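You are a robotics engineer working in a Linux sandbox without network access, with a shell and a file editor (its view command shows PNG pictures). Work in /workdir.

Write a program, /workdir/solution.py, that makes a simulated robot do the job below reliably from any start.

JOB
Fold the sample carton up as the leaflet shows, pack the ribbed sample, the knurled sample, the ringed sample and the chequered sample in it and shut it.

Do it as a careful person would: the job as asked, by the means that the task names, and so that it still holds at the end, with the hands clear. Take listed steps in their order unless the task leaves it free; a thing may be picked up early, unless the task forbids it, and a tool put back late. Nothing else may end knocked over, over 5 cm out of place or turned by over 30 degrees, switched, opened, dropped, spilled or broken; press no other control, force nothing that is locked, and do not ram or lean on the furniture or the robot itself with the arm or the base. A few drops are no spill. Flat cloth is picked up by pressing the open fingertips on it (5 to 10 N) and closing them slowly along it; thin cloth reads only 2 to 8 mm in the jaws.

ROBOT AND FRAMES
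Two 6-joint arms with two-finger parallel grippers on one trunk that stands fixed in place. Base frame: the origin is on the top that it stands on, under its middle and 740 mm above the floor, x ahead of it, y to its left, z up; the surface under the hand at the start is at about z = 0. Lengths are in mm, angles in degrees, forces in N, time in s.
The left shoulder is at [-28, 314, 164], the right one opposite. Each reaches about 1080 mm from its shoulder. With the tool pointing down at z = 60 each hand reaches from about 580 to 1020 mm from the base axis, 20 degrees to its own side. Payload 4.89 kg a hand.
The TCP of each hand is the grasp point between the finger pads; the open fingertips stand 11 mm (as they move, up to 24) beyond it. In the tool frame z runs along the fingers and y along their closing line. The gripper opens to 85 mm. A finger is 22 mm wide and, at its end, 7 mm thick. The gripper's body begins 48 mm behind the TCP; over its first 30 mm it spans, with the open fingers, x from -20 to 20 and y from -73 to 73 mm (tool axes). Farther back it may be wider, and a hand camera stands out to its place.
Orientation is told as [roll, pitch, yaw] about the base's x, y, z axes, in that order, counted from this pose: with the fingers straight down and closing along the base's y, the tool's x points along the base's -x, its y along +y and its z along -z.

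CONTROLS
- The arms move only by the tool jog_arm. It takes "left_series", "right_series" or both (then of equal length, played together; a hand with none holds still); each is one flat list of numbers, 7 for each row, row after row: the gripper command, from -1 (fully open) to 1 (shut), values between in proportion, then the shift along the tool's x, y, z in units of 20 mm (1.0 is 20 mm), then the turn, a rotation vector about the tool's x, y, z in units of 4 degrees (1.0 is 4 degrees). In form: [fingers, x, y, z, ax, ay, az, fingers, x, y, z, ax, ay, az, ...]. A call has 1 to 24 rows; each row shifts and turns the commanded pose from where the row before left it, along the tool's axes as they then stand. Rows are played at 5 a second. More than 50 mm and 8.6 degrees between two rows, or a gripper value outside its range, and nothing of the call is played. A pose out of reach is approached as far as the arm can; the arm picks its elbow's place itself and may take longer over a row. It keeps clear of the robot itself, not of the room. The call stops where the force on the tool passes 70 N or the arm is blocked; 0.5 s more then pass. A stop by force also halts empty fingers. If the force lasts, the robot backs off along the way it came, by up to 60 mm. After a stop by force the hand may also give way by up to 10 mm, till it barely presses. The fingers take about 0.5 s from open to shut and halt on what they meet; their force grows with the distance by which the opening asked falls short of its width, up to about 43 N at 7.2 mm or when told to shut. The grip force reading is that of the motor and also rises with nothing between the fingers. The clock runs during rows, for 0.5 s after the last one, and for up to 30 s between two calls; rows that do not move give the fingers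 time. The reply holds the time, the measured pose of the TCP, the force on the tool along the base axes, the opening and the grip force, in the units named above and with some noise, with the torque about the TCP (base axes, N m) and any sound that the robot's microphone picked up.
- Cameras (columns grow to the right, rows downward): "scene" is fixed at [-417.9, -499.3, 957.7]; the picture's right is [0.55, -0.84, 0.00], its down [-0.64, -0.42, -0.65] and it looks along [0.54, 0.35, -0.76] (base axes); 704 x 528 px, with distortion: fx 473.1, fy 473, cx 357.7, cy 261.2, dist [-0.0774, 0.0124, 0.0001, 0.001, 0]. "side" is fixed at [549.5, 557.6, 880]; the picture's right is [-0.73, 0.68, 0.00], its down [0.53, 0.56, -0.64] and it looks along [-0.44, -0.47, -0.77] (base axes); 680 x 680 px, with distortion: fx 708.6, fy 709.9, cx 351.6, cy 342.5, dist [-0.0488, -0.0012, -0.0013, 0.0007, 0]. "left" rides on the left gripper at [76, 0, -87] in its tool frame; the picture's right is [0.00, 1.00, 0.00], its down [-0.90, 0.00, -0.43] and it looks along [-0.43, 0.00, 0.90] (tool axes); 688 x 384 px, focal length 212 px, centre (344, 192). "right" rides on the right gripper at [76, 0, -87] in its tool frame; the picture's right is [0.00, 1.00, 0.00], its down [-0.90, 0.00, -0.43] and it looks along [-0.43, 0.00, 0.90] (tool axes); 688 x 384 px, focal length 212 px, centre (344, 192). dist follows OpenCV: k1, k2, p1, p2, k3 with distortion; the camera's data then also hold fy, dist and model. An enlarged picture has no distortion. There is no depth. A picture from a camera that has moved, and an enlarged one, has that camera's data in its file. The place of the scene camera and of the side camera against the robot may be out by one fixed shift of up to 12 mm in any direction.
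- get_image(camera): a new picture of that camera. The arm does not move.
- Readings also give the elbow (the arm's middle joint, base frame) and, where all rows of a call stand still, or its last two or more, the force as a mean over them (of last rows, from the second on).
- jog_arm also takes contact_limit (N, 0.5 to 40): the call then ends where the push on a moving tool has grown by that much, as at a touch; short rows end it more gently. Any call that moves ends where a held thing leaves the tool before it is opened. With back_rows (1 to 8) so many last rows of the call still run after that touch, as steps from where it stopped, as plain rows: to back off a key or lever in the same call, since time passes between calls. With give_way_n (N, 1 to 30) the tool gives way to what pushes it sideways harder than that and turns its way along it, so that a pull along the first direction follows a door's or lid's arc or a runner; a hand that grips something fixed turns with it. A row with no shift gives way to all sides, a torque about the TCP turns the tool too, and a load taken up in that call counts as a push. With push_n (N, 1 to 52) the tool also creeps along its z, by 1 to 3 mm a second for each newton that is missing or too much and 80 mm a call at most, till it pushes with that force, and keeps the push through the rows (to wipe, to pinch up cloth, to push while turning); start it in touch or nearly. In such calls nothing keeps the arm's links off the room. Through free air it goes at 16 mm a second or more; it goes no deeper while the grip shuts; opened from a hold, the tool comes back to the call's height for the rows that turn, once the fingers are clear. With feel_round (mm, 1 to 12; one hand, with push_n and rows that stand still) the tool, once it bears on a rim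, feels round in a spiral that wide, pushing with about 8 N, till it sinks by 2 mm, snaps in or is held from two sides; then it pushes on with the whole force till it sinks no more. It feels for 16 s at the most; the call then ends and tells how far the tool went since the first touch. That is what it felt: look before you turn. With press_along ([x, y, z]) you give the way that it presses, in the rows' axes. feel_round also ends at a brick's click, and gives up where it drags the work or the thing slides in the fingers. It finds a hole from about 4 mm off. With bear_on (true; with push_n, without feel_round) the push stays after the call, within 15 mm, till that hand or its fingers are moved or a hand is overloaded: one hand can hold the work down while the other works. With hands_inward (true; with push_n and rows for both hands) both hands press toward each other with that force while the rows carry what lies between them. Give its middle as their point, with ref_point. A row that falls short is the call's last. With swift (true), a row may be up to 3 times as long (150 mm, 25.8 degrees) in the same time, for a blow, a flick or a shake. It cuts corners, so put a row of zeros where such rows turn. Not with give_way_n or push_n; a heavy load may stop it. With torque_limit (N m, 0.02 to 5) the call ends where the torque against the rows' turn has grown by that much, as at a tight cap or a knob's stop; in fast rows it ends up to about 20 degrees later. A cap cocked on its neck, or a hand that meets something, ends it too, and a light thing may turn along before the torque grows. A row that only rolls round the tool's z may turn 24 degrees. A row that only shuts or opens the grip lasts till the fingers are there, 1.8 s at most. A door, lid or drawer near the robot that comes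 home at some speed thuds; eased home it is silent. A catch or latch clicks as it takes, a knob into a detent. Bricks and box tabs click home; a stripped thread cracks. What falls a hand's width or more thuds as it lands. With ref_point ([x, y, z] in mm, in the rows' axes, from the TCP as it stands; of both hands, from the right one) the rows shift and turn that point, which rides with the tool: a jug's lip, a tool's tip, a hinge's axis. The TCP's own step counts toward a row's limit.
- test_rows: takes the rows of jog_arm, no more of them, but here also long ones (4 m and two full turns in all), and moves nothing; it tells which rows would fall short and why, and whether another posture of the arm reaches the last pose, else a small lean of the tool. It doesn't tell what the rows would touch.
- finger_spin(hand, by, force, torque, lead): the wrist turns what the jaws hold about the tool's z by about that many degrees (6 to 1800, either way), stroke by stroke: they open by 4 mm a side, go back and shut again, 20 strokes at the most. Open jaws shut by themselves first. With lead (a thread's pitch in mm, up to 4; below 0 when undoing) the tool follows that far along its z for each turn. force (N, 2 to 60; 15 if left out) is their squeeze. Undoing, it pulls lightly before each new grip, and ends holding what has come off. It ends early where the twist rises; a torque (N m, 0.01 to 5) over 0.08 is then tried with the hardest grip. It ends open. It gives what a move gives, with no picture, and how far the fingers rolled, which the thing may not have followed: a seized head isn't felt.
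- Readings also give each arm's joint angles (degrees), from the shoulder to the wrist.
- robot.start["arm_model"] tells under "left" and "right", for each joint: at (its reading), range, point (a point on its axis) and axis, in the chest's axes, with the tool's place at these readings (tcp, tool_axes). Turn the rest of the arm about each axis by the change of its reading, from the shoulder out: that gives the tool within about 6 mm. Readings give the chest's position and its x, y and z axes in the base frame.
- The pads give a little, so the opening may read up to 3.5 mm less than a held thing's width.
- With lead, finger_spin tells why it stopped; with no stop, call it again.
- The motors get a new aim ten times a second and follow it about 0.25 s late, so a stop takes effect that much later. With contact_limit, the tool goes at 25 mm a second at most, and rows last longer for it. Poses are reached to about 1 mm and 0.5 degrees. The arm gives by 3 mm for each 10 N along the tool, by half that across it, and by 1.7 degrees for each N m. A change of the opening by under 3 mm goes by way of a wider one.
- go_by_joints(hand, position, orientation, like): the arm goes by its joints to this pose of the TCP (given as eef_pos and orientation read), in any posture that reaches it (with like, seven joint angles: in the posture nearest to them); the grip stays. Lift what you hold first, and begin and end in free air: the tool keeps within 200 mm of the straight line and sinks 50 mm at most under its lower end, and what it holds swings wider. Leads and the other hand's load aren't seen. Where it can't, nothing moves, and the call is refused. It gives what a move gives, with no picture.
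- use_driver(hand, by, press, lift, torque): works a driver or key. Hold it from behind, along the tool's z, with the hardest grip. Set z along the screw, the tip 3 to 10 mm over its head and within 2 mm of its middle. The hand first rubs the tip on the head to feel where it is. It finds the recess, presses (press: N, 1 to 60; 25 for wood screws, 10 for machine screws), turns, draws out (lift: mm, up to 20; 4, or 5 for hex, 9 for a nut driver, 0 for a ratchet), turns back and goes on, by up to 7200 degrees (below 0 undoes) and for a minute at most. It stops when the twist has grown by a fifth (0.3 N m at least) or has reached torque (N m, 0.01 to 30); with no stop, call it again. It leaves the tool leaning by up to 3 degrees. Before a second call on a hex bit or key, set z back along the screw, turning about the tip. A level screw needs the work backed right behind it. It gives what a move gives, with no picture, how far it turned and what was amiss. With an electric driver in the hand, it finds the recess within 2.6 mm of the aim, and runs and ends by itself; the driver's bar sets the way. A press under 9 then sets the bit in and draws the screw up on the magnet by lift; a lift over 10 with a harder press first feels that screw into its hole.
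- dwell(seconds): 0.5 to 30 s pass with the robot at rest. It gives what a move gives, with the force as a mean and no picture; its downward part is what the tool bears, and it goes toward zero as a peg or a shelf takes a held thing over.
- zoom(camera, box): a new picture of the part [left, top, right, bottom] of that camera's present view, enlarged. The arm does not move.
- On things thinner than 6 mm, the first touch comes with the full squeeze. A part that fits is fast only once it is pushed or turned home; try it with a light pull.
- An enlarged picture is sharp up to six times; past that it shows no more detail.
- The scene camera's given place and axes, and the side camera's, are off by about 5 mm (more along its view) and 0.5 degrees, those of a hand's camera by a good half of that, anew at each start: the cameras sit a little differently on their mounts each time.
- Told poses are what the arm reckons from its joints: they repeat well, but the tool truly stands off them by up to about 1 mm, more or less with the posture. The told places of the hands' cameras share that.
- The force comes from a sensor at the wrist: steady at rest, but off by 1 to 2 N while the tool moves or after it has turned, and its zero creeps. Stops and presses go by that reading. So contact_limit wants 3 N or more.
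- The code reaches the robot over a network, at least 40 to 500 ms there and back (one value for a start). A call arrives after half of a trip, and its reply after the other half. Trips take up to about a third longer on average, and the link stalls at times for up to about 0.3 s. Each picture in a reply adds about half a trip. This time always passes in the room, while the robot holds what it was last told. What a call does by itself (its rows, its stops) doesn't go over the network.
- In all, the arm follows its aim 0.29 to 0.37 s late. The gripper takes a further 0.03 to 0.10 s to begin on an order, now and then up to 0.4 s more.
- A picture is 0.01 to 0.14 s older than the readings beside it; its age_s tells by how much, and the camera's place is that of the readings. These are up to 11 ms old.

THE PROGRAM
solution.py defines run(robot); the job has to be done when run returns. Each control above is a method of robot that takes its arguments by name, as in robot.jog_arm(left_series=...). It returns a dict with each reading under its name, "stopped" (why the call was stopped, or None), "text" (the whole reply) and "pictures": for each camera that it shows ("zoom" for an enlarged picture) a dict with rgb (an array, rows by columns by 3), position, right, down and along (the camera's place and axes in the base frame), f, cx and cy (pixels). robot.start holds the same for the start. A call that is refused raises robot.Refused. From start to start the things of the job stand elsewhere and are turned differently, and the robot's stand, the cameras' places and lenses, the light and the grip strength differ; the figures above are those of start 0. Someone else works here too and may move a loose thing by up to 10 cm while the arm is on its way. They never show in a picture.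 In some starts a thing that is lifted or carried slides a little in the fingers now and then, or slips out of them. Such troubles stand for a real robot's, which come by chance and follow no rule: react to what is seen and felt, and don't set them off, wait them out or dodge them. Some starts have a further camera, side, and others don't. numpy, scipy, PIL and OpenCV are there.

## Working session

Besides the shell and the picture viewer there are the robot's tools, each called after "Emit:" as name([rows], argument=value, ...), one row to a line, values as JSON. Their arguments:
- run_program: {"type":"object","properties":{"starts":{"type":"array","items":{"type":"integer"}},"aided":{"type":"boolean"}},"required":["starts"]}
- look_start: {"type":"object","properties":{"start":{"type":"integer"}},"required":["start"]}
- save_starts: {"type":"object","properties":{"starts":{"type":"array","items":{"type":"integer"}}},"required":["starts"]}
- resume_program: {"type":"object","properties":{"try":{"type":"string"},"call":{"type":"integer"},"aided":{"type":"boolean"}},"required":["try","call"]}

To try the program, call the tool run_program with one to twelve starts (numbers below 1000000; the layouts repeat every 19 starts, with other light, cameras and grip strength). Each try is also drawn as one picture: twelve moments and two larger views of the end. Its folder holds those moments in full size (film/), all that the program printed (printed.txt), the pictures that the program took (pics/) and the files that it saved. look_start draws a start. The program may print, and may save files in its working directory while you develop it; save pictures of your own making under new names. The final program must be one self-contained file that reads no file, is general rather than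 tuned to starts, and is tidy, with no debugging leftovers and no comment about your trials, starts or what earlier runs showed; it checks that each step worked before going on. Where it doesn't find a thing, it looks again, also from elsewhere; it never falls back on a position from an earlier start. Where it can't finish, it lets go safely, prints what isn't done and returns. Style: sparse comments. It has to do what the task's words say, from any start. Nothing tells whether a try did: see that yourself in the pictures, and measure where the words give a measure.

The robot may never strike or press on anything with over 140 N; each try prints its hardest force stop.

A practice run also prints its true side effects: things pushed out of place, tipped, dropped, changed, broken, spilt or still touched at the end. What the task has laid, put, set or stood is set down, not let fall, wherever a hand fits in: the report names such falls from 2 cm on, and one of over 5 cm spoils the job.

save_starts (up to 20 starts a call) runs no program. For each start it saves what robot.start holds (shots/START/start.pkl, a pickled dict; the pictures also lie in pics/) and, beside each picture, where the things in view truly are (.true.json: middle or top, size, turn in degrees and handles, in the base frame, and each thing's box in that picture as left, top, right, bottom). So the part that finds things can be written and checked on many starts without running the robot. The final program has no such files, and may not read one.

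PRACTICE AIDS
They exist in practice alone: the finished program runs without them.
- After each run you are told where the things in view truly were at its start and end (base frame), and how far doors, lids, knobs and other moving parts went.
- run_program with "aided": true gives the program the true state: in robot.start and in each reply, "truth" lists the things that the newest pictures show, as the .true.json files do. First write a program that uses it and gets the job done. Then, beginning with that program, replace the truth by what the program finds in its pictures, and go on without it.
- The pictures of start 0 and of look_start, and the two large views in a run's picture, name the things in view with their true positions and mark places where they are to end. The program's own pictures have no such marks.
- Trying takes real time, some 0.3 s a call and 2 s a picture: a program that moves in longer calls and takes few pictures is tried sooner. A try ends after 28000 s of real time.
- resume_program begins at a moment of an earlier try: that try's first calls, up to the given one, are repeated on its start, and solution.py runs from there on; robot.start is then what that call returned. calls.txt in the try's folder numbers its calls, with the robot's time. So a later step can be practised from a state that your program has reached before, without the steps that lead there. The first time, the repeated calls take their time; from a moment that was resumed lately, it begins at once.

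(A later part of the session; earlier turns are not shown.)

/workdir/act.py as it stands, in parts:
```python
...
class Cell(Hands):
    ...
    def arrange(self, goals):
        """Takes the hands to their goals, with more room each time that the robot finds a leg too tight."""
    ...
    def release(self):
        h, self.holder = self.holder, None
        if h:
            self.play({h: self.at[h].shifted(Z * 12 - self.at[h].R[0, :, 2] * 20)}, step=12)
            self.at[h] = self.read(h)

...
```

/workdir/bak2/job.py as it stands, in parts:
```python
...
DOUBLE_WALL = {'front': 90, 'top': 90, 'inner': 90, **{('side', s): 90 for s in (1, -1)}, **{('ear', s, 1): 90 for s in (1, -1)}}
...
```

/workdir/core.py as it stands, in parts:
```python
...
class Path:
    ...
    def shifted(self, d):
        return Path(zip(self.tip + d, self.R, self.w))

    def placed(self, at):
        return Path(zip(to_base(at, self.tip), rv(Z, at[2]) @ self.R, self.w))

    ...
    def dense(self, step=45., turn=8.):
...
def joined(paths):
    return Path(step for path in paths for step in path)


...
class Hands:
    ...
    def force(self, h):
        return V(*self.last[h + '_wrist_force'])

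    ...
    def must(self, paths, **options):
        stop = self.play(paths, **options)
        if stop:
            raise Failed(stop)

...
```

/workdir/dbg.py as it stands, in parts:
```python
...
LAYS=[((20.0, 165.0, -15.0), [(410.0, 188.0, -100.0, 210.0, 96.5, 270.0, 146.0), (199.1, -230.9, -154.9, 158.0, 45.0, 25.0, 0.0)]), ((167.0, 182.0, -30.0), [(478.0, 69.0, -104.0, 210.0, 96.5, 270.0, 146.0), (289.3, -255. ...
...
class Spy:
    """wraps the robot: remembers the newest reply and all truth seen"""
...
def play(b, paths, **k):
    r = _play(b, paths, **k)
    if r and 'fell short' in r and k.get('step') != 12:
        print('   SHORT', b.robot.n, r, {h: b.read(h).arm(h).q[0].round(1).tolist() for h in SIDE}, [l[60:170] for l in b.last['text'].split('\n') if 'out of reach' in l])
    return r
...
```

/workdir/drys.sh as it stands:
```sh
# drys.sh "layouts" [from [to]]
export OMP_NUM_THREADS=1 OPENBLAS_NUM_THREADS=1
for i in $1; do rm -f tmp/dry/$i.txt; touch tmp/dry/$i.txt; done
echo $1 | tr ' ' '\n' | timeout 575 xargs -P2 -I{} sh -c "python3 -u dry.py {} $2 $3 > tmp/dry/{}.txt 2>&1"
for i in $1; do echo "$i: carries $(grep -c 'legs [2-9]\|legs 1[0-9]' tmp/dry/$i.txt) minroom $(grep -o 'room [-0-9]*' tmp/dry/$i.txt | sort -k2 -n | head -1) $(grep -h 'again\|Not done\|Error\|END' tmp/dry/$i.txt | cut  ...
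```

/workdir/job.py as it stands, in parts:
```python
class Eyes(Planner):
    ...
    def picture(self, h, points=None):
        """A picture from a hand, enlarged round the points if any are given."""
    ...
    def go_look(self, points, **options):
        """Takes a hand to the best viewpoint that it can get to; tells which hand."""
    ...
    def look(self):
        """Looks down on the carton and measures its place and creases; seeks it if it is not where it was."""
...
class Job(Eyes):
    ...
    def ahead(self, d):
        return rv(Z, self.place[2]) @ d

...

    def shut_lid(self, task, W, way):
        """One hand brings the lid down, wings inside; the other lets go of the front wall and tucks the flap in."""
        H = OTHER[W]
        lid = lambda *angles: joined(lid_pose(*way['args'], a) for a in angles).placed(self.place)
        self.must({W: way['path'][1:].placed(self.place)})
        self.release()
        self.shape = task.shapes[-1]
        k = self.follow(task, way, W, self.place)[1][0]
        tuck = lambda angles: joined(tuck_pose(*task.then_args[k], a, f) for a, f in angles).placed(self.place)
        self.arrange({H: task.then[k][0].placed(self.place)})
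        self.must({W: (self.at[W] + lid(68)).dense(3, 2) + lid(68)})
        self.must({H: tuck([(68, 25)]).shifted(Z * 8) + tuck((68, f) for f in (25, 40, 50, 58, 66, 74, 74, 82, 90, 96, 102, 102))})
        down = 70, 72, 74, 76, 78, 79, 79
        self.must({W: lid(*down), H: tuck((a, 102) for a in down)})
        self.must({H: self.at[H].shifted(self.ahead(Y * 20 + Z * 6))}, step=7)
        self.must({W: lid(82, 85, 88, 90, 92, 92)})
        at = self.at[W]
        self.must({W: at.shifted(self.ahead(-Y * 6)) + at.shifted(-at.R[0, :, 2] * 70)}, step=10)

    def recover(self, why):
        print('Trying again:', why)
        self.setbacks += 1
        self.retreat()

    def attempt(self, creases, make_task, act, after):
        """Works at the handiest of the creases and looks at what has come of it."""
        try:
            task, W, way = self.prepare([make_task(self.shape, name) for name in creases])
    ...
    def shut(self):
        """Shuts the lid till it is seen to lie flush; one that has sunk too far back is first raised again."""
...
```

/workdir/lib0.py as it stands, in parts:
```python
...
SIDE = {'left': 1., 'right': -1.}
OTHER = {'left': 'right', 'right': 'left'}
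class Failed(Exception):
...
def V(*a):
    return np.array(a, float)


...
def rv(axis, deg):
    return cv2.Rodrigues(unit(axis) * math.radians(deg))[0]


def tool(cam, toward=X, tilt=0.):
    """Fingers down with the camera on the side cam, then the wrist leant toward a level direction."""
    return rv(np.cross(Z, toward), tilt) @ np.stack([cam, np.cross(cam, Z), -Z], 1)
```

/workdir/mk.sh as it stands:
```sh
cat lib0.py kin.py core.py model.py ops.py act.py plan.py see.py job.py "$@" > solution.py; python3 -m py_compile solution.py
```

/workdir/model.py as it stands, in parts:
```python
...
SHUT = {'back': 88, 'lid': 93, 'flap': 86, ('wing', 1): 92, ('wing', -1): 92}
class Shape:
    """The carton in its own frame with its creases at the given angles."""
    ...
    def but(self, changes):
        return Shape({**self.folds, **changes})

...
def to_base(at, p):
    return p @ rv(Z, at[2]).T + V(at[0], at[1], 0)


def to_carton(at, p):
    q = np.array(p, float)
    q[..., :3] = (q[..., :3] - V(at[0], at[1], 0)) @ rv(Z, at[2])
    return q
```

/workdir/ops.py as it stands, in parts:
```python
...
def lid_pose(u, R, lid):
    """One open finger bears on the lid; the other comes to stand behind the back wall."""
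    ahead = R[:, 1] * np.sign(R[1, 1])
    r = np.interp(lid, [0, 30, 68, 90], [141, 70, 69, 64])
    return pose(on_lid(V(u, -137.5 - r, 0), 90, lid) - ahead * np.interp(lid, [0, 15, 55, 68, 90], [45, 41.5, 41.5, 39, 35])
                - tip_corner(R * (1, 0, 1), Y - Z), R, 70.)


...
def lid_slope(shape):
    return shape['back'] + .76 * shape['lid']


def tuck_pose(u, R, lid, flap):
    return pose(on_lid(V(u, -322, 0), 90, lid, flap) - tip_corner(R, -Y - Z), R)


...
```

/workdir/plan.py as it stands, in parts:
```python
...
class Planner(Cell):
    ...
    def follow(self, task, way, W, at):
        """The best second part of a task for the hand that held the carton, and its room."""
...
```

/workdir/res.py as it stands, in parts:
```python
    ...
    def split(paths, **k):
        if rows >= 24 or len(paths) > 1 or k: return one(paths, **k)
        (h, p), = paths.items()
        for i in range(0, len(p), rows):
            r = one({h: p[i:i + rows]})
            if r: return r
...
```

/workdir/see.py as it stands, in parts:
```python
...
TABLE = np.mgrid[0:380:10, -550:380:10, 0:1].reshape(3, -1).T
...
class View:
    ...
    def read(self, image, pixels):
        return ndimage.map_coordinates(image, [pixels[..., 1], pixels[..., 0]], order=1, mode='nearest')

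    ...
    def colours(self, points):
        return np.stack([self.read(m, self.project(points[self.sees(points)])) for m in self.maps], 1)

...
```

```bash
cd /workdir; ls runs | grep -c .; for f in $(ls runs/06[0-4]*/log.txt); do n=$(grep -n '> shut_lid' $f | head -1 | cut -d: -f1); [ -n "$n" ] && { echo $f; tail -n +$n $f | grep '~' | sed -n '5,9p' | cut -c1-150; }; done | tail -66
```

```text
148
runs/064_start80/log.txt
    ~ 501 l [18, 82, 92] F[1, 3, 1] w0.0  bw=86 llw=91 lid=73 lf=90 
    ~ 502 l [19, 86, 62] F[0, 2, 1] w0.0 r [26, -55, 50] F[-1, -5, 1] w71.4  bw=87 llw=91 lid=82 lf=96 
    ~ 503 l [18, 105, 67] F[1, -2, 0] w0.0 MOVED [-0.  5.  1.] bw=87 llw=91 lid=82 lf=92 
    ~ 504 r [26, -52, 36] F[-1, 1, 2] w70.6 MOVED [-0.  5.  1.] bw=88 llw=91 lid=93 lf=87 
    ~ 505 r [25, -85, 97] F[-1, 0, -2] w69.8  bw=88 lid=93 lf=87 
runs/064_start81/log.txt
    ~ 523 l [25, 82, 90] F[2, 3, 2] w0.0  bw=85 llw=90 lid=74 lf=90 
    ~ 524 l [24, 87, 61] F[1, 2, 2] w0.0 r [26, -56, 49] F[0, -4, 2] w70.8  bw=88 llw=90 lid=82 lf=97 
    ~ 525 l [25, 106, 66] F[1, -1, 1] w0.0 MOVED [-1.  3.  1.] bw=87 llw=90 lid=83 lf=92 
    ~ 526 r [26, -54, 35] F[0, 1, 3] w70.8 MOVED [-1.  4.  1.] bw=88 llw=90 lid=93 lf=87 
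    ~ 527 r [25, -86, 96] F[0, 0, 0] w70.0 MOVED [-1.  2.  0.] bw=88 lid=93 lf=86 
runs/064_start82/log.txt
    ~ 566 l [-18, 81, 94] F[-1, 5, 0] w0.0  bw=86 lid=72 lf=91 rlw=93 
    ~ 567 l [-19, 86, 63] F[0, 5, 1] w0.0 r [0, -55, 51] F[1, -5, 2] w71.8  bw=88 lid=80 lf=99 rlw=93 
    ~ 568 l [-18, 105, 69] F[0, 1, 0] w0.0 MOVED [1. 4. 1.] bw=86 lid=82 lf=92 rlw=93 
    ~ 569 r [0, -53, 36] F[1, 1, 1] w71.1 MOVED [1. 4. 1.] bw=88 lid=93 lf=87 rlw=92 
    ~ 570 r [0, -86, 98] F[1, 0, -1] w70.7 MOVED [0. 3. 1.] bw=88 lid=93 lf=87 
runs/064_start83/log.txt
    ~ 574 l [7, 81, 94] F[1, 3, 1] w0.0  bw=85 lid=74 lf=90 rlw=93 
    ~ 575 l [7, 86, 63] F[1, 3, 1] w0.0 r [0, -55, 50] F[1, -5, 4] w71.5  bw=87 lid=83 lf=95 
    ~ 576 l [7, 105, 69] F[1, -1, 0] w0.0 MOVED [ 1.  4. -0.] bw=87 lid=83 lf=92 
    ~ 577 r [-1, -52, 36] F[0, 1, 2] w70.8 MOVED [ 1.  4. -0.] bw=88 lid=93 lf=86 
    ~ 578 r [0, -86, 97] F[1, -1, -1] w70.0 MOVED [ 0.  2. -0.] bw=88 lid=94 lf=86 
runs/064_start84/log.txt
    ~ 559 l [-25, 81, 90] F[-3, 1, 1] w0.0  bw=86 lid=73 lf=91 rlw=93 
    ~ 560 l [-25, 86, 60] F[-2, 2, 1] w0.0 r [-1, -55, 50] F[0, -5, 3] w71.2  bw=89 lid=80 lf=98 
    ~ 561 l [-25, 105, 65] F[-2, -2, 0] w0.0 MOVED [-1.  4.  1.] bw=87 lid=82 lf=92 rlw=93 
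    ~ 562 r [-1, -53, 36] F[0, 1, 2] w70.8 MOVED [-1.  4.  1.] bw=88 lid=93 lf=87 rlw=92 
    ~ 563 r [-2, -86, 97] F[-1, 0, 0] w70.4  bw=88 lid=93 lf=87 
runs/064_start85/log.txt
    ~ 497 l [25, 81, 91] F[-1, 5, 0] w0.0  bw=85 llw=90 lid=73 lf=93 
    ~ 498 l [25, 86, 60] F[-1, 4, 0] w0.0 r [24, -55, 50] F[0, -5, 2] w72.1  bw=87 llw=90 lid=82 lf=97 
    ~ 499 l [25, 105, 65] F[0, 0, -1] w0.0 MOVED [-1.  4. -0.] bw=87 llw=90 lid=82 lf=92 
    ~ 500 r [24, -53, 36] F[1, 1, 3] w71.6 MOVED [-1.  4. -0.] bw=88 llw=90 lid=92 lf=87 
    ~ 501 r [25, -86, 97] F[0, 0, -1] w70.7  bw=88 lid=93 lf=87 
runs/064_start86/log.txt
    ~ 512 l [-18, 82, 92] F[0, 4, 0] w0.0  bw=85 lid=73 lf=92 rlw=90 
    ~ 513 l [-18, 86, 61] F[0, 4, 0] w0.0 r [-25, -55, 50] F[1, -6, 2] w71.2 MOVED [ 0.  3. -1.] bw=87 lid=82 lf=98 rlw=90 
    ~ 514 l [-18, 106, 67] F[0, -1, -1] w0.0 MOVED [-1.  5. -1.] bw=87 lid=82 lf=92 rlw=90 
    ~ 515 r [-25, -53, 36] F[1, 1, 2] w70.4 MOVED [-1.  5. -1.] bw=88 lid=93 lf=87 rlw=90 
    ~ 516 r [-26, -86, 97] F[1, 0, -1] w70.0 MOVED [ 0.  4. -1.] bw=88 lid=93 lf=86 
runs/064_start87/log.txt
    ~ 459 l [-18, 82, 94] F[0, 4, 0] w0.0  bw=86 llw=90 lid=73 lf=90 
    ~ 460 l [-19, 87, 64] F[0, 4, 0] w0.0 r [1, -55, 50] F[-1, -5, 3] w70.7  bw=87 lid=82 lf=94 
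    ~ 461 l [-18, 106, 69] F[0, 0, -1] w0.0 MOVED [-1.  5.  0.] bw=87 llw=90 lid=82 lf=92 
    ~ 462 r [1, -53, 36] F[0, 1, 3] w70.0 MOVED [-1.  5.  0.] bw=88 llw=90 lid=93 lf=86 
    ~ 463 r [2, -86, 97] F[0, 0, 0] w70.0  bw=88 lid=94 lf=86 
runs/064_start88/log.txt
    ~ 555 l [25, 82, 91] F[-1, 4, 1] w0.0  bw=86 llw=91 lid=74 lf=89 
    ~ 556 l [26, 87, 60] F[1, 3, 1] w0.0 r [10, -55, 53] F[-1, -5, 3] w71.0  bw=88 llw=91 lid=82 lf=97 
    ~ 557 l [24, 106, 66] F[-1, -1, -1] w0.0 MOVED [ 0.  5. -0.] bw=87 llw=91 lid=84 lf=92 
    ~ 558 r [10, -52, 39] F[-1, 0, 2] w70.3 MOVED [ 0.  5. -0.] bw=88 llw=91 lid=93 lf=86 
    ~ 559 r [25, -86, 97] F[0, 0, -1] w69.9  bw=88 lid=94 lf=86 
runs/064_start89/log.txt
    ~ 539 l [-19, 81, 94] F[-1, 5, 1] w0.0  bw=85 lid=74 lf=88 rlw=92 
    ~ 540 l [-18, 86, 62] F[-1, 5, 1] w0.0 r [0, -56, 49] F[0, -6, 3] w71.6  bw=87 lid=83 lf=96 rlw=92 
    ~ 541 l [-18, 105, 69] F[0, 0, 0] w0.0 MOVED [0. 4. 1.] bw=87 lid=83 lf=92 rlw=92 
    ~ 542 r [0, -53, 35] F[0, 0, 2] w70.8 MOVED [0. 4. 1.] bw=88 lid=94 lf=86 rlw=92 
    ~ 543 r [0, -86, 97] F[0, 0, -1] w70.8 MOVED [-0.  3.  1.] bw=88 lid=94 lf=86 
runs/064_start90/log.txt
    ~ 484 l [18, 81, 94] F[1, 5, 1] w0.0  bw=86 llw=91 lid=74 lf=87 
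    ~ 485 l [18, 86, 63] F[0, 5, 2] w0.0 r [26, -56, 49] F[0, -5, 3] w70.7  bw=87 llw=91 lid=84 lf=95 
    ~ 486 l [18, 105, 70] F[1, 0, 1] w0.0 MOVED [ 1.  4. -1.] bw=87 llw=91 lid=83 lf=92 
    ~ 487 r [26, -54, 34] F[0, 1, 2] w70.4 MOVED [ 1.  4. -1.] bw=88 llw=91 lid=94 lf=85 
    ~ 488 r [26, -86, 96] F[0, 0, -1] w70.0  bw=88 lid=94 lf=85 
```

```bash
cd /workdir; python3 - <<'E'
s=open('job.py').read()
a=s.index('    def shut_lid'); b=s.index('    def recover')
s=s[:a]+'''    def shut_lid(self, task, W, way):
        """One hand brings the lid down, wings inside; the other lets go of the front wall and tucks the flap in."""
        H, high = OTHER[W], 76 if lid_slope(self.shape) > 135 else 68
        lid = lambda *angles: joined(lid_pose(*way['args'], a) for a in angles).placed(self.place)
        idle = self.force(W)[2]
        self.must({W: way['path'][1:].placed(self.place)})
        self.release()
        self.shape = task.shapes[-1]
        k = self.follow(task, way, W, self.place)[1][0]
        tuck = lambda angles: joined(tuck_pose(*task.then_args[k], a, f) for a, f in angles).placed(self.place)
        self.arrange({H: task.then[k][0].placed(self.place)})
        for deep in (114, 122, 130):
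            self.must({W: (self.at[W] + lid(high)).dense(3, 2) + lid(high)})
            self.must({H: tuck([(high, 25)]).shifted(Z * 8) + tuck((high, f) for f in (25, 40, 50, 58, 66, 74, 74, 82, 90, 96, 102, 106))})
            down = [*np.linspace(high, 79, 7), 79]
            self.must({W: lid(*down), H: tuck(zip(down, np.linspace(106, 4 * deep - 3 * 106, 8).clip(0, deep)))})
            self.must({H: self.at[H].shifted(self.ahead(Y * 24 + Z * 6))}, step=7)
            self.must({W: lid(82, 85, 85)})
            # A flap that has landed on top of the front wall props the lid up.
            if self.force(W)[2] - idle < 11:
                self.must({W: lid(88, 90, 92, 92)})
                break
            high = 76
        at = self.at[W]
        self.must({W: at.shifted(self.ahead(-Y * 6)) + at.shifted(-at.R[0, :, 2] * 70)}, step=10)

'''+s[b:]
open('job.py','w').write(s)
E
grep -n "^TABLE\|class Camera" -A6 see.py | head -30
cat > e.py <<'E'

def run(robot):
    b = Job(Spy(robot)); b.blocks = list(LAYS[91 % 19][1]); b.place = V(132, 121, 39.5); b.latched = True
    for h in SIDE:
        if h not in robot.start['pictures']: robot.start['pictures'][h] = dict(f=212.2, cx=344., cy=192., rgb=np.zeros((384, 688, 3)))
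    b.shape = Shape({**DOUBLE_WALL, **SHUT, 'lid': 79}); P = builtins.print
    b.at['left'] = b.read('left', 0.); b.at['right'] = b.read('right', 70.)
    W, H = 'right', 'left'
    R = rv(Z, -b.place[2]) @ b.at[W].R[0]
    base = b.at[W]; d = lambda a: b.ahead(lid_pose(0, R, a).tip[0] - lid_pose(0, R, 79).tip[0])
    b.trace = 'bw lid lf'.split()
    b.play({H: b.at[H].shifted(b.ahead(Y * 50 + Z * 60))})
    at = b.at[W]
    if SPRUNG:
        b.play({H: b.at[H].shifted(b.ahead(Y * 30 + Z * 60))})
        b.play({W: joined(base.shifted(d(a)) for a in (74, 68, 62, 56))})
        b.play({W: b.at[W].shifted(b.ahead(-Y * 60 + Z * 10))}, step=10)
        b.play({W: b.at[W].shifted(b.ahead(-Y * 50))}, step=10)
        b.play({W: b.at[W].shifted(Z * 70)}, step=15)
        b.shape = b.shape.but({'back': 55, 'lid': 45, 'flap': 60})
    else:
        b.play({W: at.shifted(b.ahead(-Y * 6)) + at.shifted(-at.R[0, :, 2] * 70)}, step=10)
    b.trace = None
    b.creases = ['back', 'lid', 'flap']
    rim = to_base(b.place, b.shape.rim); v = b.picture(b.go_look(rim))
    for c in b.cameras.values(): c.table = np.median(v.colours(TABLE), 0)
    b.look()
    n = [0]; att = b.attempt
    def attempt(*a):
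        n[0] += 1
        if n[0] > 2: raise Failed('enough')
        att(*a)
    b.attempt = attempt
    try: b.shut(); P('shut')
    except Failed as e: P(e)
    P(open('log.txt').read())
SPRUNG = True
E
sh mk.sh dbg.py e.py
```

```text
9:TABLE = np.mgrid[0:380:10, -550:380:10, 0:1].reshape(3, -1).T
10-SAMPLES = 'ribbed', 'knurled', 'ringed', 'chequered'
11-THICK = {'board': 7, **dict.fromkeys(SAMPLES, 16.5)}
12-# From -1 (unlike) to 1 (like), by the logarithms of warmth, greenness and brightness against those of the table.
13-CUES = {'card': lambda w, g, l: (w - .11) / .09,
14-        'paper': lambda w, g, l: np.minimum(np.minimum((.03 * l - .04 - w) / .035, (w + .3) / .05), (l + .7) / .2),
15-        'board': lambda w, g, l: np.minimum(np.minimum((-.13 - w) / .1, (w + .6) / .1), (-.15 - l) / .2),
--
56:class Camera:
57-    """What is learnt of a hand's camera: how it sits off its told pose, and how it shows the table's colour."""
58-
59-    def __init__(self):
60-        self.error, self.table = np.zeros(6), V(.2, .02, 4.85)
61-
62-
```

Emit:
resume_program(try="065_start91", call=552, aided=true)

```text
start 91: the program ran to its end; ended at 1319 s after 77 calls; force stops 0; side effects: none; picture: runs/067_start91/film.png
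truly, at the start (base frame, mm): sample carton middle [171.0, 216.0, 2.0], turned -168.0 degrees; ribbed sample middle [342.0, -255.0, 16.0], turned 89.0 degrees; sample carton inside top [171.0, 214.0, 3.0], turned -168.0 degrees; knurled sample middle [266.0, -250.0, 16.0], turned 84.0 degrees; ringed sample middle [191.0, -245.0, 16.0], turned 88.0 degrees; chequered sample middle [115.0, -241.0, 16.0], turned 85.0 degrees; sample carton leaflet middle [426.0, 121.0, 133.0], turned -77.0 degrees; sample carton left lid wing middle [312.0, 19.0, 2.0], turned to 0.0 degrees (shut 90.0, open 0.0); sample carton left back ear middle [299.0, 129.0, 2.0], turned to 0.0 degrees (shut 90.0, open 0.0); sample carton left side middle [276.0, 238.0, 2.0], turned to -0.0 degrees (shut 90.0, open 0.0); sample carton lid middle [217.0, 2.0, 2.0], turned to 0.0 degrees (shut 90.0, open 0.0)
truly, at the end (base frame, mm): sample carton middle [139.0, 115.0, 2.0], turned -141.0 degrees; ribbed sample middle [170.0, 145.0, 12.0], turned -141.0 degrees; sample carton inside top [140.0, 114.0, 3.0], turned -141.0 degrees; knurled sample middle [183.0, 85.0, 12.0], turned 129.0 degrees; ringed sample middle [114.0, 83.0, 12.0], turned 129.0 degrees; chequered sample middle [103.0, 147.0, 12.0], turned -51.0 degrees; sample carton left side middle [202.0, 167.0, 27.0], turned to 89.5 degrees (shut 90.0, open 0.0); sample carton left lid wing middle [201.0, 161.0, 30.0], turned to 90.4 degrees (shut 90.0, open 0.0); sample carton wall top middle [86.0, 180.0, 53.0], turned to 86.8 degrees (shut 90.0, open 0.0); sample carton lid middle [143.0, 110.0, 50.0], turned to 93.9 degrees (shut 90.0, open 0.0); sample carton leaflet middle [426.0, 121.0, 133.0], turned -77.0 degrees; sample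 carton lid flap middle [91.0, 173.0, 27.0], turned to 85.9 degrees (shut 90.0, open 0.0); sample carton inner wall middle [88.0, 177.0, 28.0], turned to 92.3 degrees (shut 90.0, open 0.0); sample carton left back ear middle [233.0, 85.0, 27.0], turned to 89.5 degrees (shut 90.0, open 0.0); sample carton front wall middle [84.0, 182.0, 27.0], turned to 89.4 degrees (shut 90.0, open 0.0); sample carton back wall middle [195.0, 48.0, 27.0], turned to 87.6 degrees (shut 90.0, open 0.0)
truly, parts that move: sample carton left lid wing turns from 90 (shut) to 0 (open) degrees: 0 at the start, 0 to 90.4 on the way, 90.4 at the end; sample carton left back ear turns from 90 (shut) to 0 (open) degrees: 0 at the start, 0 to 90 on the way, 89.5 at the end; sample carton left side turns from 90 (shut) to 0 (open) degrees: -0 at the start, -0 to 89.5 on the way, 89.5 at the end; sample carton lid turns from 90 (shut) to 0 (open) degrees: 0 at the start, 0 to 93.9 on the way, 93.9 at the end; sample carton lid flap turns from 90 (shut) to 0 (open) degrees: 93.1 at the start, 36.9 to 104.8 on the way, 85.9 at the end; sample carton wall top turns from 90 (shut) to 0 (open) degrees: 88 at the start, 86.8 to 88 on the way, 86.8 at the end; sample carton back wall turns from 90 (shut) to 0 (open) degrees: 88.5 at the start, 50.6 to 90.5 on the way, 87.6 at the end; sample carton right back ear turns from 90 (shut) to 0 (open) degrees: 89.5 at the start, 86.8 to 90 on the way, 89.4 at the end
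3 
    ~ 38 l [-19, 86, 72] F[5, 29, 37] w0.0 r [-25, -59, 52] F[-2, -16, 8] w72.5 MOVED [-2. -1.  2.] bw=86 llw=90 lid=80 lf=77 rlw=93 
   STOP 39 stopped in row 4 (right hand): the held thing left the tool; the commanded pose is now the
    ~ 40 l [-18, 105, 67] F[0, -1, 0] w0.0 MOVED [-1.  3.  1.] bw=89 llw=90 lid=79 lf=59 rlw=93 
    ~ 41 r [-25, -54, 45] F[0, 0, 1] w70.7 MOVED [-1.  3.  1.] bw=90 llw=90 lid=83 lf=55 rlw=93 
    ~ 42 r [-25, -54, 39] F[-1, 1, 7] w71.6 MOVED [-1.  3.  1.] bw=90 llw=90 lid=86 lf=37 rlw=93 
    ~ 43 r [-24, -86, 99] F[0, 1, -1] w70.4  bw=87 llw=90 lid=82 lf=48 rlw=93 
[47 t1254] look l 0.65 [131.1 120.6  38.9] moved [ 3. -4.  0.] err [-10.9   7.6  -0.1] iw=100/92 bw=49 lid=39/51 lf=112/55 llw=77/90 Fmax 47 cpu 3
[48 t1254] look l 0.94 [136.9 112.4  38.8] moved [  9. -12.   0.] err [-5.1 -0.6 -0.2] iw=100/92 bw=58 lid=41/51 lf=54/55 llw=74/90 rlw=101/93 Fmax 0 cpu 5
[51 t1264] look l 0.94 [137.6 112.5  39. ] moved [1. 0. 0.] err [-4.4 -0.5  0. ] iw=100/92 bw=58/51 lid=41/51 lf=54/55 Fmax 5 cpu 5
[51 t1264] plan lid right [137.6 112.5  39. ] cost 0 room 34 legs 1 cpu 0
   hover 55 False [ 4.4  0.5 -0. ]
  > shut_lid right {'left': ([-28.0, 83.0, 55.0], [0.5, -0.5, -0.7]), 'right': ([-0.0, -169.0, 67.0], [0.0, 0.6, -0.8])}
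    ~ 60 l [-28, 83, 55] F[3, 1, 20] w0.0 r [0, -62, 67] F[-1, -3, 0] w70.4 MOVED [ 3. -3. -0.] bw=90 lid=58 lf=55 rlw=93 
    ~ 61 l [-37, 94, 76] F[0, 0, -1] w0.0 MOVED [ 3.  0. -0.] bw=88 lid=59 lf=55 rlw=93 
    ~ 63 l [-19, 134, 121] F[0, -1, -1] w0.0 MOVED [ 3.  0. -0.] bw=87 llw=90 lid=60 lf=55 rlw=93 
    ~ 64 r [0, -58, 62] F[0, 0, 0] w70.1 MOVED [ 3.  2. -0.] bw=87 llw=90 lid=72 lf=55 rlw=93 
    ~ 65 l [-18, 80, 91] F[-1, 3, 0] w0.0 MOVED [ 3.  2. -0.] bw=85 lid=73 lf=93 rlw=93 
    ~ 66 l [-18, 82, 62] F[-1, 3, 0] w0.0 r [1, -55, 50] F[1, -5, 1] w70.7 MOVED [ 3.  2. -0.] bw=87 lid=82 lf=105 rlw=93 
    ~ 67 l [-18, 105, 67] F[-1, -1, -1] w0.0 MOVED [ 2.  4. -0.] bw=86 lid=82 lf=92 rlw=93 
    ~ 68 r [0, -53, 43] F[1, 0, 2] w70.4 MOVED [ 3.  5. -0.] bw=87 lid=87 lf=91 rlw=93 
    ~ 69 r [0, -52, 36] F[0, 1, 2] w70.4 MOVED [ 3.  5. -0.] bw=88 lid=93 lf=86 rlw=93 
    ~ 70 r [0, -86, 97] F[0, 0, -1] w70.1 MOVED [ 3.  1. -0.] bw=88 lid=94 lf=86 rlw=92 
[74 t1310] look l 0.92 [139.5 109.   39.2] moved [ 2. -4.  0.] err [ 0.5 -6.   0.2] iw=100/92 bw=92/88 lid=78/94 lf=68/86 Fmax 5 cpu 4
[77 t1319] flush True [1680, 1670, 1624, 1586] eye [199.  -2. 331.] [ 0.6 -5.7  0.5] ['bw=88', 'lid=94', 'lf=86']
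```

```bash
cd /workdir; head -42 runs/067_start91/log.txt | cut -c1-190
```

```text
    ~ 1 l [-17, 153, 127] F[0, -1, -1] w0.0  bw=89 lid=77 lf=93 
    ~ 2 l [-16, 183, 187] F[0, -1, -1] w0.0  bw=89 lid=77 lf=93 
   STOP 3 stopped in row 4 (right hand): the held thing left the tool; the commanded pose is now the
    ~ 4 r [-24, -69, 76] F[0, 0, 0] w70.1  bw=86 lid=79 lf=89 
    ~ 5 r [-25, -129, 86] F[0, 0, 0] w70.1  bw=86 lid=79 lf=89 
    ~ 6 r [-24, -179, 86] F[0, 1, 0] w70.1  bw=86 lid=79 lf=89 
    ~ 7 r [-25, -180, 156] F[0, 0, -1] w70.1  bw=86 lid=79 lf=89 
[14 t1181] look l 0.75 [128.  122.4  38.5] moved [-4.  1. -1.] err [-4.   0.4 -0.5] wt=80/88 iw=100/91 bw=81/86 lid=82/79 lf=77/89 Fmax 5 cpu 5
[15 t1181] look l 0.84 [128.1 121.9  38.7] moved [-4.  1. -1.] err [-3.9 -0.1 -0.3] wt=80/88 iw=100/91 bw=80/86 lid=83/79 lf=75/89 Fmax 0 cpu 5
[18 t1193] look l 0.72 [127.3 122.8  38.5] moved [-1.  1. -0.] err [-4.7  0.8 -0.5] wt=80/88 iw=100/91 bw=80/86 lid=82/79 lf=83/89 Fmax 4 cpu 4
[19 t1193] look l 0.80 [127.3 122.4  38.6] moved [-1.  0. -0.] err [-4.7  0.4 -0.4] wt=80/88 iw=100/91 bw=80/86 lid=83/79 lf=76/89 Fmax 0 cpu 5
[22 t1205] look l 0.76 [127.8 124.2  38.6] moved [1. 2. 0.] err [-4.2  2.2 -0.4] wt=80/88 iw=100/91 bw=81/86 lid=81/79 lf=79/89 Fmax 4 cpu 4
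[22 t1205] plan lid right [127.8 124.2  38.6] cost 0 room 34 legs 1 cpu 0
   hover 27 False [ 4.2 -2.2  0.4]
  > shut_lid right {'left': ([-28.0, 83.0, 54.0], [0.5, -0.5, -0.7]), 'right': ([-25.0, -150.0, 67.0], [0.0, 0.6, -0.8])}
    ~ 32 l [-28, 83, 54] F[3, 4, 21] w0.0 r [-25, -63, 68] F[2, -7, 0] w71.6 MOVED [ 2. -4.  0.] bw=90 llw=90 lid=74 lf=96 rlw=93 
    ~ 33 l [-37, 94, 75] F[0, 1, 0] w0.0 MOVED [-2.  2.  2.] bw=88 llw=90 lid=71 lf=81 rlw=93 
    ~ 35 l [-18, 134, 121] F[0, 0, -1] w0.0 MOVED [-2.  5.  2.] bw=84 llw=90 lid=62 lf=55 rlw=93 
    ~ 36 r [-25, -54, 53] F[0, 0, 0] w70.7 MOVED [-1.  5.  2.] bw=88 llw=90 lid=77 lf=55 rlw=93 
    ~ 37 l [-19, 88, 72] F[1, 18, 12] w0.0 MOVED [-2.  0.  2.] bw=86 llw=90 lid=80 lf=77 rlw=93 
    ~ 38 l [-19, 86, 72] F[5, 29, 37] w0.0 r [-25, -59, 52] F[-2, -16, 8] w72.5 MOVED [-2. -1.  2.] bw=86 llw=90 lid=80 lf=77 rlw=93 
   STOP 39 stopped in row 4 (right hand): the held thing left the tool; the commanded pose is now the
    ~ 40 l [-18, 105, 67] F[0, -1, 0] w0.0 MOVED [-1.  3.  1.] bw=89 llw=90 lid=79 lf=59 rlw=93 
    ~ 41 r [-25, -54, 45] F[0, 0, 1] w70.7 MOVED [-1.  3.  1.] bw=90 llw=90 lid=83 lf=55 rlw=93 
    ~ 42 r [-25, -54, 39] F[-1, 1, 7] w71.6 MOVED [-1.  3.  1.] bw=90 llw=90 lid=86 lf=37 rlw=93 
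    ~ 43 r [-24, -86, 99] F[0, 1, -1] w70.4  bw=87 llw=90 lid=82 lf=48 rlw=93 
[47 t1254] look l 0.65 [131.1 120.6  38.9] moved [ 3. -4.  0.] err [-10.9   7.6  -0.1] iw=100/92 bw=49 lid=39/51 lf=112/55 llw=77/90 Fmax 47 cpu 3
[48 t1254] look l 0.94 [136.9 112.4  38.8] moved [  9. -12.   0.] err [-5.1 -0.6 -0.2] iw=100/92 bw=58 lid=41/51 lf=54/55 llw=74/90 rlw=101/93 Fmax 0 cpu 5
[51 t1264] look l 0.94 [137.6 112.5  39. ] moved [1. 0. 0.] err [-4.4 -0.5  0. ] iw=100/92 bw=58/51 lid=41/51 lf=54/55 Fmax 5 cpu 5
[51 t1264] plan lid right [137.6 112.5  39. ] cost 0 room 34 legs 1 cpu 0
   hover 55 False [ 4.4  0.5 -0. ]
  > shut_lid right {'left': ([-28.0, 83.0, 55.0], [0.5, -0.5, -0.7]), 'right': ([-0.0, -169.0, 67.0], [0.0, 0.6, -0.8])}
    ~ 60 l [-28, 83, 55] F[3, 1, 20] w0.0 r [0, -62, 67] F[-1, -3, 0] w70.4 MOVED [ 3. -3. -0.] bw=90 lid=58 lf=55 rlw=93 
    ~ 61 l [-37, 94, 76] F[0, 0, -1] w0.0 MOVED [ 3.  0. -0.] bw=88 lid=59 lf=55 rlw=93 
    ~ 63 l [-19, 134, 121] F[0, -1, -1] w0.0 MOVED [ 3.  0. -0.] bw=87 llw=90 lid=60 lf=55 rlw=93 
    ~ 64 r [0, -58, 62] F[0, 0, 0] w70.1 MOVED [ 3.  2. -0.] bw=87 llw=90 lid=72 lf=55 rlw=93 
    ~ 65 l [-18, 80, 91] F[-1, 3, 0] w0.0 MOVED [ 3.  2. -0.] bw=85 lid=73 lf=93 rlw=93 
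    ~ 66 l [-18, 82, 62] F[-1, 3, 0] w0.0 r [1, -55, 50] F[1, -5, 1] w70.7 MOVED [ 3.  2. -0.] bw=87 lid=82 lf=105 rlw=93 
    ~ 67 l [-18, 105, 67] F[-1, -1, -1] w0.0 MOVED [ 2.  4. -0.] bw=86 lid=82 lf=92 rlw=93 
    ~ 68 r [0, -53, 43] F[1, 0, 2] w70.4 MOVED [ 3.  5. -0.] bw=87 lid=87 lf=91 rlw=93 
    ~ 69 r [0, -52, 36] F[0, 1, 2] w70.4 MOVED [ 3.  5. -0.] bw=88 lid=93 lf=86 rlw=93 
    ~ 70 r [0, -86, 97] F[0, 0, -1] w70.1 MOVED [ 3.  1. -0.] bw=88 lid=94 lf=86 rlw=92 
```

```bash
cd /workdir; python3 - <<'E'
s=open('job.py').read()
a=s.index('    def shut_lid'); b=s.index('    def recover')
s=s[:a]+'''    def shut_lid(self, task, W, way):
        """One hand brings the lid down, wings inside; the other lets go of the front wall and tucks the flap in."""
        H, idle = OTHER[W], self.force(W)[2]
        lid = lambda *angles: joined(lid_pose(*way['args'], a) for a in angles).placed(self.place)
        self.must({W: way['path'][1:].placed(self.place)})
        self.release()
        self.shape = task.shapes[-1]
        k = self.follow(task, way, W, self.place)[1][0]
        tuck = lambda angles: joined(tuck_pose(*task.then_args[k], a, f) for a, f in angles).placed(self.place)
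        self.arrange({H: task.then[k][0].placed(self.place)})
        self.must({W: (self.at[W] + lid(68)).dense(3, 2) + lid(68)})
        self.must({H: tuck([(68, 25)]).shifted(Z * 8) + tuck((68, f) for f in (25, 40, 50, 58, 66, 74, 74, 82, 90, 96, 102, 104))})
        self.press_home(W, lid, tuck, idle)

    def press_home(self, W, lid, tuck, idle):
        """A flap that catches on top of the front wall is felt to prop the lid up, and is tucked deeper."""
        H = OTHER[W]
        strokes = [[(70, 108), (72, 112), (74, 114), (76, 114), (78, 114), (79, 114), (79, 114)]]
        strokes += [[(77, 65), (77, 85), (77, 100), (77, 112), (77, f), (78, f), (79, f), (79, f)] for f in (122, 132)]
        for stroke in strokes:
            self.must({W: lid(*(a for a, _ in stroke)), H: tuck(stroke)})
            self.must({H: self.at[H].shifted(self.ahead(Y * 25 + Z * 6))}, step=7)
            self.must({W: lid(82, 85, 85)})
            if self.force(W)[2] - idle < 11:
                self.must({W: lid(88, 90, 92, 92)})
                break
        at = self.at[W]
        self.must({W: at.shifted(self.ahead(-Y * 6)) + at.shifted(-at.R[0, :, 2] * 70)}, step=10)

'''+s[b:]
open('job.py','w').write(s)
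E
cat > e.py <<'E'

def run(robot):
    b = Job(Spy(robot)); b.blocks = list(LAYS[91 % 19][1]); b.place = V(132, 121, 39.5); b.latched = True
    b.shape = Shape({**DOUBLE_WALL, **SHUT, 'lid': 79}); P = builtins.print
    b.at['left'] = b.read('left', 0.); b.at['right'] = b.read('right', 70.)
    W, H = 'right', 'left'
    RW, RH = (rv(Z, -b.place[2]) @ b.at[h].R[0] for h in (W, H)); RW = tool(X * np.sign(RW[0, 0]), -Y, 28)
    uH = to_carton(b.place, b.at[H].tip[0])[0] - tuck_pose(0, RH, 79, 102).tip[0, 0]
    lid = lambda *angles: joined(lid_pose(-25, RW, a) for a in angles).placed(b.place)
    tuck = lambda angles: joined(tuck_pose(uH, RH, a, f) for a, f in angles).placed(b.place)
    b.trace = 'bw lid lf'.split()
    must, n = b.must, [0]
    def skip(*a, **k):
        n[0] += 1
        if n[0] > 2: must(*a, **k)
    b.must = skip
    b.press_home(W, lid, tuck, 0)
    P(open('log.txt').read())
E
sh mk.sh dbg.py e.py
```

```text
(no output)
```

Emit:
resume_program(try="065_start91", call=552, aided=true)

```text
start 91: the program ran to its end; ended at 1174 s after 7 calls; force stops 0; side effects: none; picture: runs/068_start91/film.png
truly, at the start (base frame, mm): sample carton middle [171.0, 216.0, 2.0], turned -168.0 degrees; ribbed sample middle [342.0, -255.0, 16.0], turned 89.0 degrees; sample carton inside top [171.0, 214.0, 3.0], turned -168.0 degrees; knurled sample middle [266.0, -250.0, 16.0], turned 84.0 degrees; ringed sample middle [191.0, -245.0, 16.0], turned 88.0 degrees; chequered sample middle [115.0, -241.0, 16.0], turned 85.0 degrees; sample carton leaflet middle [426.0, 121.0, 133.0], turned -77.0 degrees; sample carton left lid wing middle [312.0, 19.0, 2.0], turned to 0.0 degrees (shut 90.0, open 0.0); sample carton left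 back ear middle [299.0, 129.0, 2.0], turned to 0.0 degrees (shut 90.0, open 0.0); sample carton left side middle [276.0, 238.0, 2.0], turned to -0.0 degrees (shut 90.0, open 0.0); sample carton lid middle [217.0, 2.0, 2.0], turned to 0.0 degrees (shut 90.0, open 0.0)
truly, at the end (base frame, mm): sample carton middle [132.0, 120.0, 2.0], turned -141.0 degrees; sample carton inside top [133.0, 118.0, 3.0], turned -141.0 degrees; sample carton wall top middle [79.0, 184.0, 53.0], turned to 87.8 degrees (shut 90.0, open 0.0); sample carton front wall middle [77.0, 187.0, 27.0], turned to 89.4 degrees (shut 90.0, open 0.0); sample carton inner wall middle [82.0, 181.0, 28.0], turned to 91.4 degrees (shut 90.0, open 0.0); sample carton lid flap middle [85.0, 178.0, 25.0], turned to 85.1 degrees (shut 90.0, open 0.0); sample carton back wall middle [187.0, 52.0, 27.0], turned to 87.7 degrees (shut 90.0, open 0.0); sample carton right back ear middle [144.0, 21.0, 27.0], turned to 89.5 degrees (shut 90.0, open 0.0); sample carton lid middle [137.0, 114.0, 49.0], turned to 94.6 degrees (shut 90.0, open 0.0); sample carton right lid wing middle [76.0, 68.0, 29.0], turned to 92.9 degrees (shut 90.0, open 0.0); sample carton right side middle [69.0, 68.0, 27.0], turned to 89.6 degrees (shut 90.0, open 0.0); sample carton left lid wing middle [195.0, 165.0, 29.0], turned to 90.4 degrees (shut 90.0, open 0.0); sample carton left side middle [195.0, 171.0, 27.0], turned to 89.7 degrees (shut 90.0, open 0.0); sample carton leaflet middle [426.0, 121.0, 133.0], turned -77.0 degrees; sample board middle [230.0, -248.0, 4.0], turned 86.0 degrees; backdrop cloth middle [274.0, 558.0, 20.0], its own corners [[173.0, 633.0, 5.0], [219.0, 537.0, 1.0], [324.0, 467.0, 1.0], [314.0, 678.0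, 1.0]], 28% lying open
truly, parts that move: sample carton left lid wing turns from 90 (shut) to 0 (open) degrees: 0 at the start, 0 to 90.4 on the way, 90.4 at the end; sample carton left back ear turns from 90 (shut) to 0 (open) degrees: 0 at the start, 0 to 0 on the way, 0 at the end; sample carton left side turns from 90 (shut) to 0 (open) degrees: -0 at the start, -0 to 89.7 on the way, 89.7 at the end; sample carton lid turns from 90 (shut) to 0 (open) degrees: 0 at the start, 0 to 94.6 on the way, 94.6 at the end; sample carton lid flap turns from 90 (shut) to 0 (open) degrees: 93.1 at the start, 85.1 to 113.4 on the way, 85.1 at the end; sample carton wall top turns from 90 (shut) to 0 (open) degrees: 88 at the start, 87.8 to 88 on the way, 87.8 at the end; sample carton back wall turns from 90 (shut) to 0 (open) degrees: 88.5 at the start, 87.5 to 90.5 on the way, 87.7 at the end; sample carton right back ear turns from 90 (shut) to 0 (open) degrees: 89.5 at the start, 89.4 to 90 on the way, 89.5 at the end
    ~ 1 r [-24, -55, 51] F[-2, -11, 32] w73.5  bw=90 lid=75 lf=95 
    ~ 2 l [-17, 79, 62] F[0, 6, 0] w0.0 r [-24, -55, 50] F[0, -8, 12] w71.3  bw=89 lid=80 lf=113 
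   STOP 3 stopped in row 4 (right hand): the held thing left the tool; the commanded pose is now the
    ~ 4 l [-16, 103, 69] F[-1, -1, -1] w0.0 MOVED [-0.  3. -0.] bw=88 lid=85 lf=92 
    ~ 5 r [-25, -53, 40] F[-1, -1, 2] w70.4 MOVED [ 0.  4. -0.] bw=88 lid=90 lf=89 
    ~ 6 r [-25, -53, 35] F[-1, 0, 5] w70.7 MOVED [ 0.  4. -0.] bw=88 lid=95 lf=85 
    ~ 7 r [-25, -85, 95] F[-1, 0, 0] w70.1  bw=88 lid=95 lf=85
```

```bash
cd /workdir; sh mk.sh dbg.py; ls tmp/dry | grep -c "_7.pkl"; time sh drys.sh "0 1 2 3 4 5 6 7 8 9 10 11 12 13 14 15 16 17 18" 7
```

```text
19
0: carries 3 minroom room 10  1 END 933|
1: carries 1 minroom room 20  1 END 762|
2: carries 3 minroom room 8  1 END 909|
3: carries 5 minroom room 17  1 END 1016|
4: carries 4 minroom room 17  1 END 1000|
5: carries 2 minroom room 16  1 END 939|
6: carries 1 minroom room 20  1 END 856|
7: carries 4 minroom room 20  1 END 884|
8: carries 4 minroom room 16  1 END 974|
9: carries 1 minroom room 20  1 END 859|
10: carries 5 minroom room 22  1 END 944|
11: carries 4 minroom room 18  1 END 901|
12: carries 2 minroom room 18  1 END 903|
13: carries 6 minroom room 6  1 END 1048|
14: carries 1 minroom room 16  1 END 898|
15: carries 2 minroom room 13  1 END 894|
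16: carries 1 minroom room 17  1 END 802|
17: carries 1 minroom room 21  1 END 886|
18: carries 4 minroom room 14  1 END 991|
real	2m55.024s
user	4m54.225s
sys	0m3.323s
```

```bash
cd /workdir; for f in $(ls runs/06[34]*/log.txt); do n=$(grep -n '> raise_lid' $f | head -1 | cut -d: -f1); [ -n "$n" ] && { tail -n +$n $f | grep '~' | sed -n '3p' | cut -c1-130; tail -n +$n $f | grep 'look' | head -1 | grep -o 'bw=[^ ]* lid=[^ ]*' | tr '\n' ' '; }; done
```

```text
    ~ 400 l [28, 83, 34] F[0, 0, -1] w0.0 r [-74, -140, 183] F[0, 0, 1] w30.1 MOVED [ 6. 77. -1.] bw=15 
bw=-4/15 lid=-16/-1     ~ 391 l [-55, 83, 62] F[-1, 2, 21] w0.0 r [75, -139, 184] F[0, 1, 0] w30.0   
bw=35/36 lid=0/-1     ~ 416 l [-55, 83, 55] F[-2, 3, 20] w0.0 r [74, -140, 183] F[0, 0, -1] w30.0   
bw=36/37 lid=1/-1     ~ 407 l [-55, 82, 60] F[-2, 0, 19] w0.0 r [74, -140, 184] F[0, 0, -1] w30.0   
bw=35/36 lid=-0/-1     ~ 411 l [-54, 84, 53] F[-3, 2, 19] w0.0 r [73, -140, 185] F[0, 0, 0] w30.0 MOVED [ 0.  3. -0.]  
bw=39/39 lid=-0/-0     ~ 399 l [-56, 83, 61] F[1, 2, 18] w0.0 r [74, -140, 183] F[0, 0, -1] w29.9   
bw=36/36 lid=0/-1     ~ 417 l [-27, 85, 53] F[-3, 0, 20] w0.0 r [74, -140, 183] F[0, 0, 0] w29.9   
bw=37/37 lid=-0/-1     ~ 397 l [-56, 83, 61] F[0, 2, 19] w0.0 r [74, -140, 183] F[0, 0, -1] w29.9 MOVED [-1. -2. -1.]  
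bw=35/35 lid=0/-1     ~ 592 l [-57, 84, 57] F[2, 2, 19] w0.0 r [-75, -140, 184] F[0, 0, -1] w30.1   
bw=36/37 lid=-0/-1     ~ 381 l [-27, 83, 53] F[-3, 2, 19] w0.0 r [74, -140, 184] F[0, 0, -1] w29.9   
bw=35/35 lid=-0/-1     ~ 476 l [1, -2, 2] F[0, 6, 40] w0.0 r [-73, -140, 184] F[1, 0, -1] w30.0 MOVED [ 2. -1.  1.] bw=38 
bw=35/38 lid=2/-1     ~ 384 l [-55, 83, 61] F[-1, 4, 19] w0.0 r [75, -58, 147] F[7, -3, 2] w3.2  lid=2 
bw=36/38 lid=1/-1     ~ 390 l [-54, 83, 54] F[-3, -2, 21] w0.0 r [75, -57, 148] F[3, -2, 0] w3.1  lid=3 
bw=36/37 lid=0/-1     ~ 413 l [-54, 84, 55] F[-4, 0, 19] w0.0 r [74, -58, 148] F[2, -3, 4] w3.2   
bw=36/37 lid=0/-1     ~ 454 l [-56, 82, 59] F[-1, 2, 20] w0.0 r [75, -57, 149] F[2, -2, 5] w3.0 MOVED [-2.  1. -1.] lid=6 
bw=36/35 lid=-1/-1     ~ 433 l [-55, 83, 54] F[-3, 1, 20] w0.0 r [75, -57, 149] F[6, -1, 6] w3.1  lid=3 
bw=38/37 lid=-1/-1     ~ 407 l [0, 84, 35] F[0, 0, 0] w0.0 r [76, -59, 149] F[3, -7, 2] w3.2 MOVED [-12.  81.   5.] bw=65 lid=-8 
bw=54/26 lid=-10/-1     ~ 394 l [-54, 83, 54] F[-3, -1, 20] w0.0 r [75, -57, 148] F[2, -1, 2] w3.2  lid=3 
bw=37/37 lid=-0/-1     ~ 379 l [29, 84, 57] F[0, 2, 20] w0.0 r [-74, -57, 149] F[-3, -1, 4] w2.8 MOVED [ 1.  2. -0.]  
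bw=38/38 lid=-1/-0     ~ 352 l [-27, 83, 60] F[-2, 2, 18] w0.0 r [74, -57, 150] F[2, -5, 11] w3.2 MOVED [-2.  3.  0.]  
bw=35/36 lid=-4/-5     ~ 439 l [-54, 83, 54] F[-4, 1, 20] w0.0 r [75, -57, 148] F[5, -3, 6] w3.3  lid=3 
bw=37/37 lid=-0/-1     ~ 389 l [0, 83, 58] F[-2, 1, 19] w0.0 r [75, -58, 148] F[2, -2, 2] w3.1   
bw=37/38 lid=0/-0     ~ 379 l [-55, 83, 55] F[-3, 3, 19] w0.0 r [76, -58, 148] F[5, -4, 0] w3.2   
bw=37/38 lid=-0/-0 
```

```bash
cd /workdir; sh mk.sh; python3 -m pyflakes solution.py 2>/dev/null | head; cp solution.py bak6/solution_clean2.py; wc -l solution.py
```

```text
1820 solution.py
```

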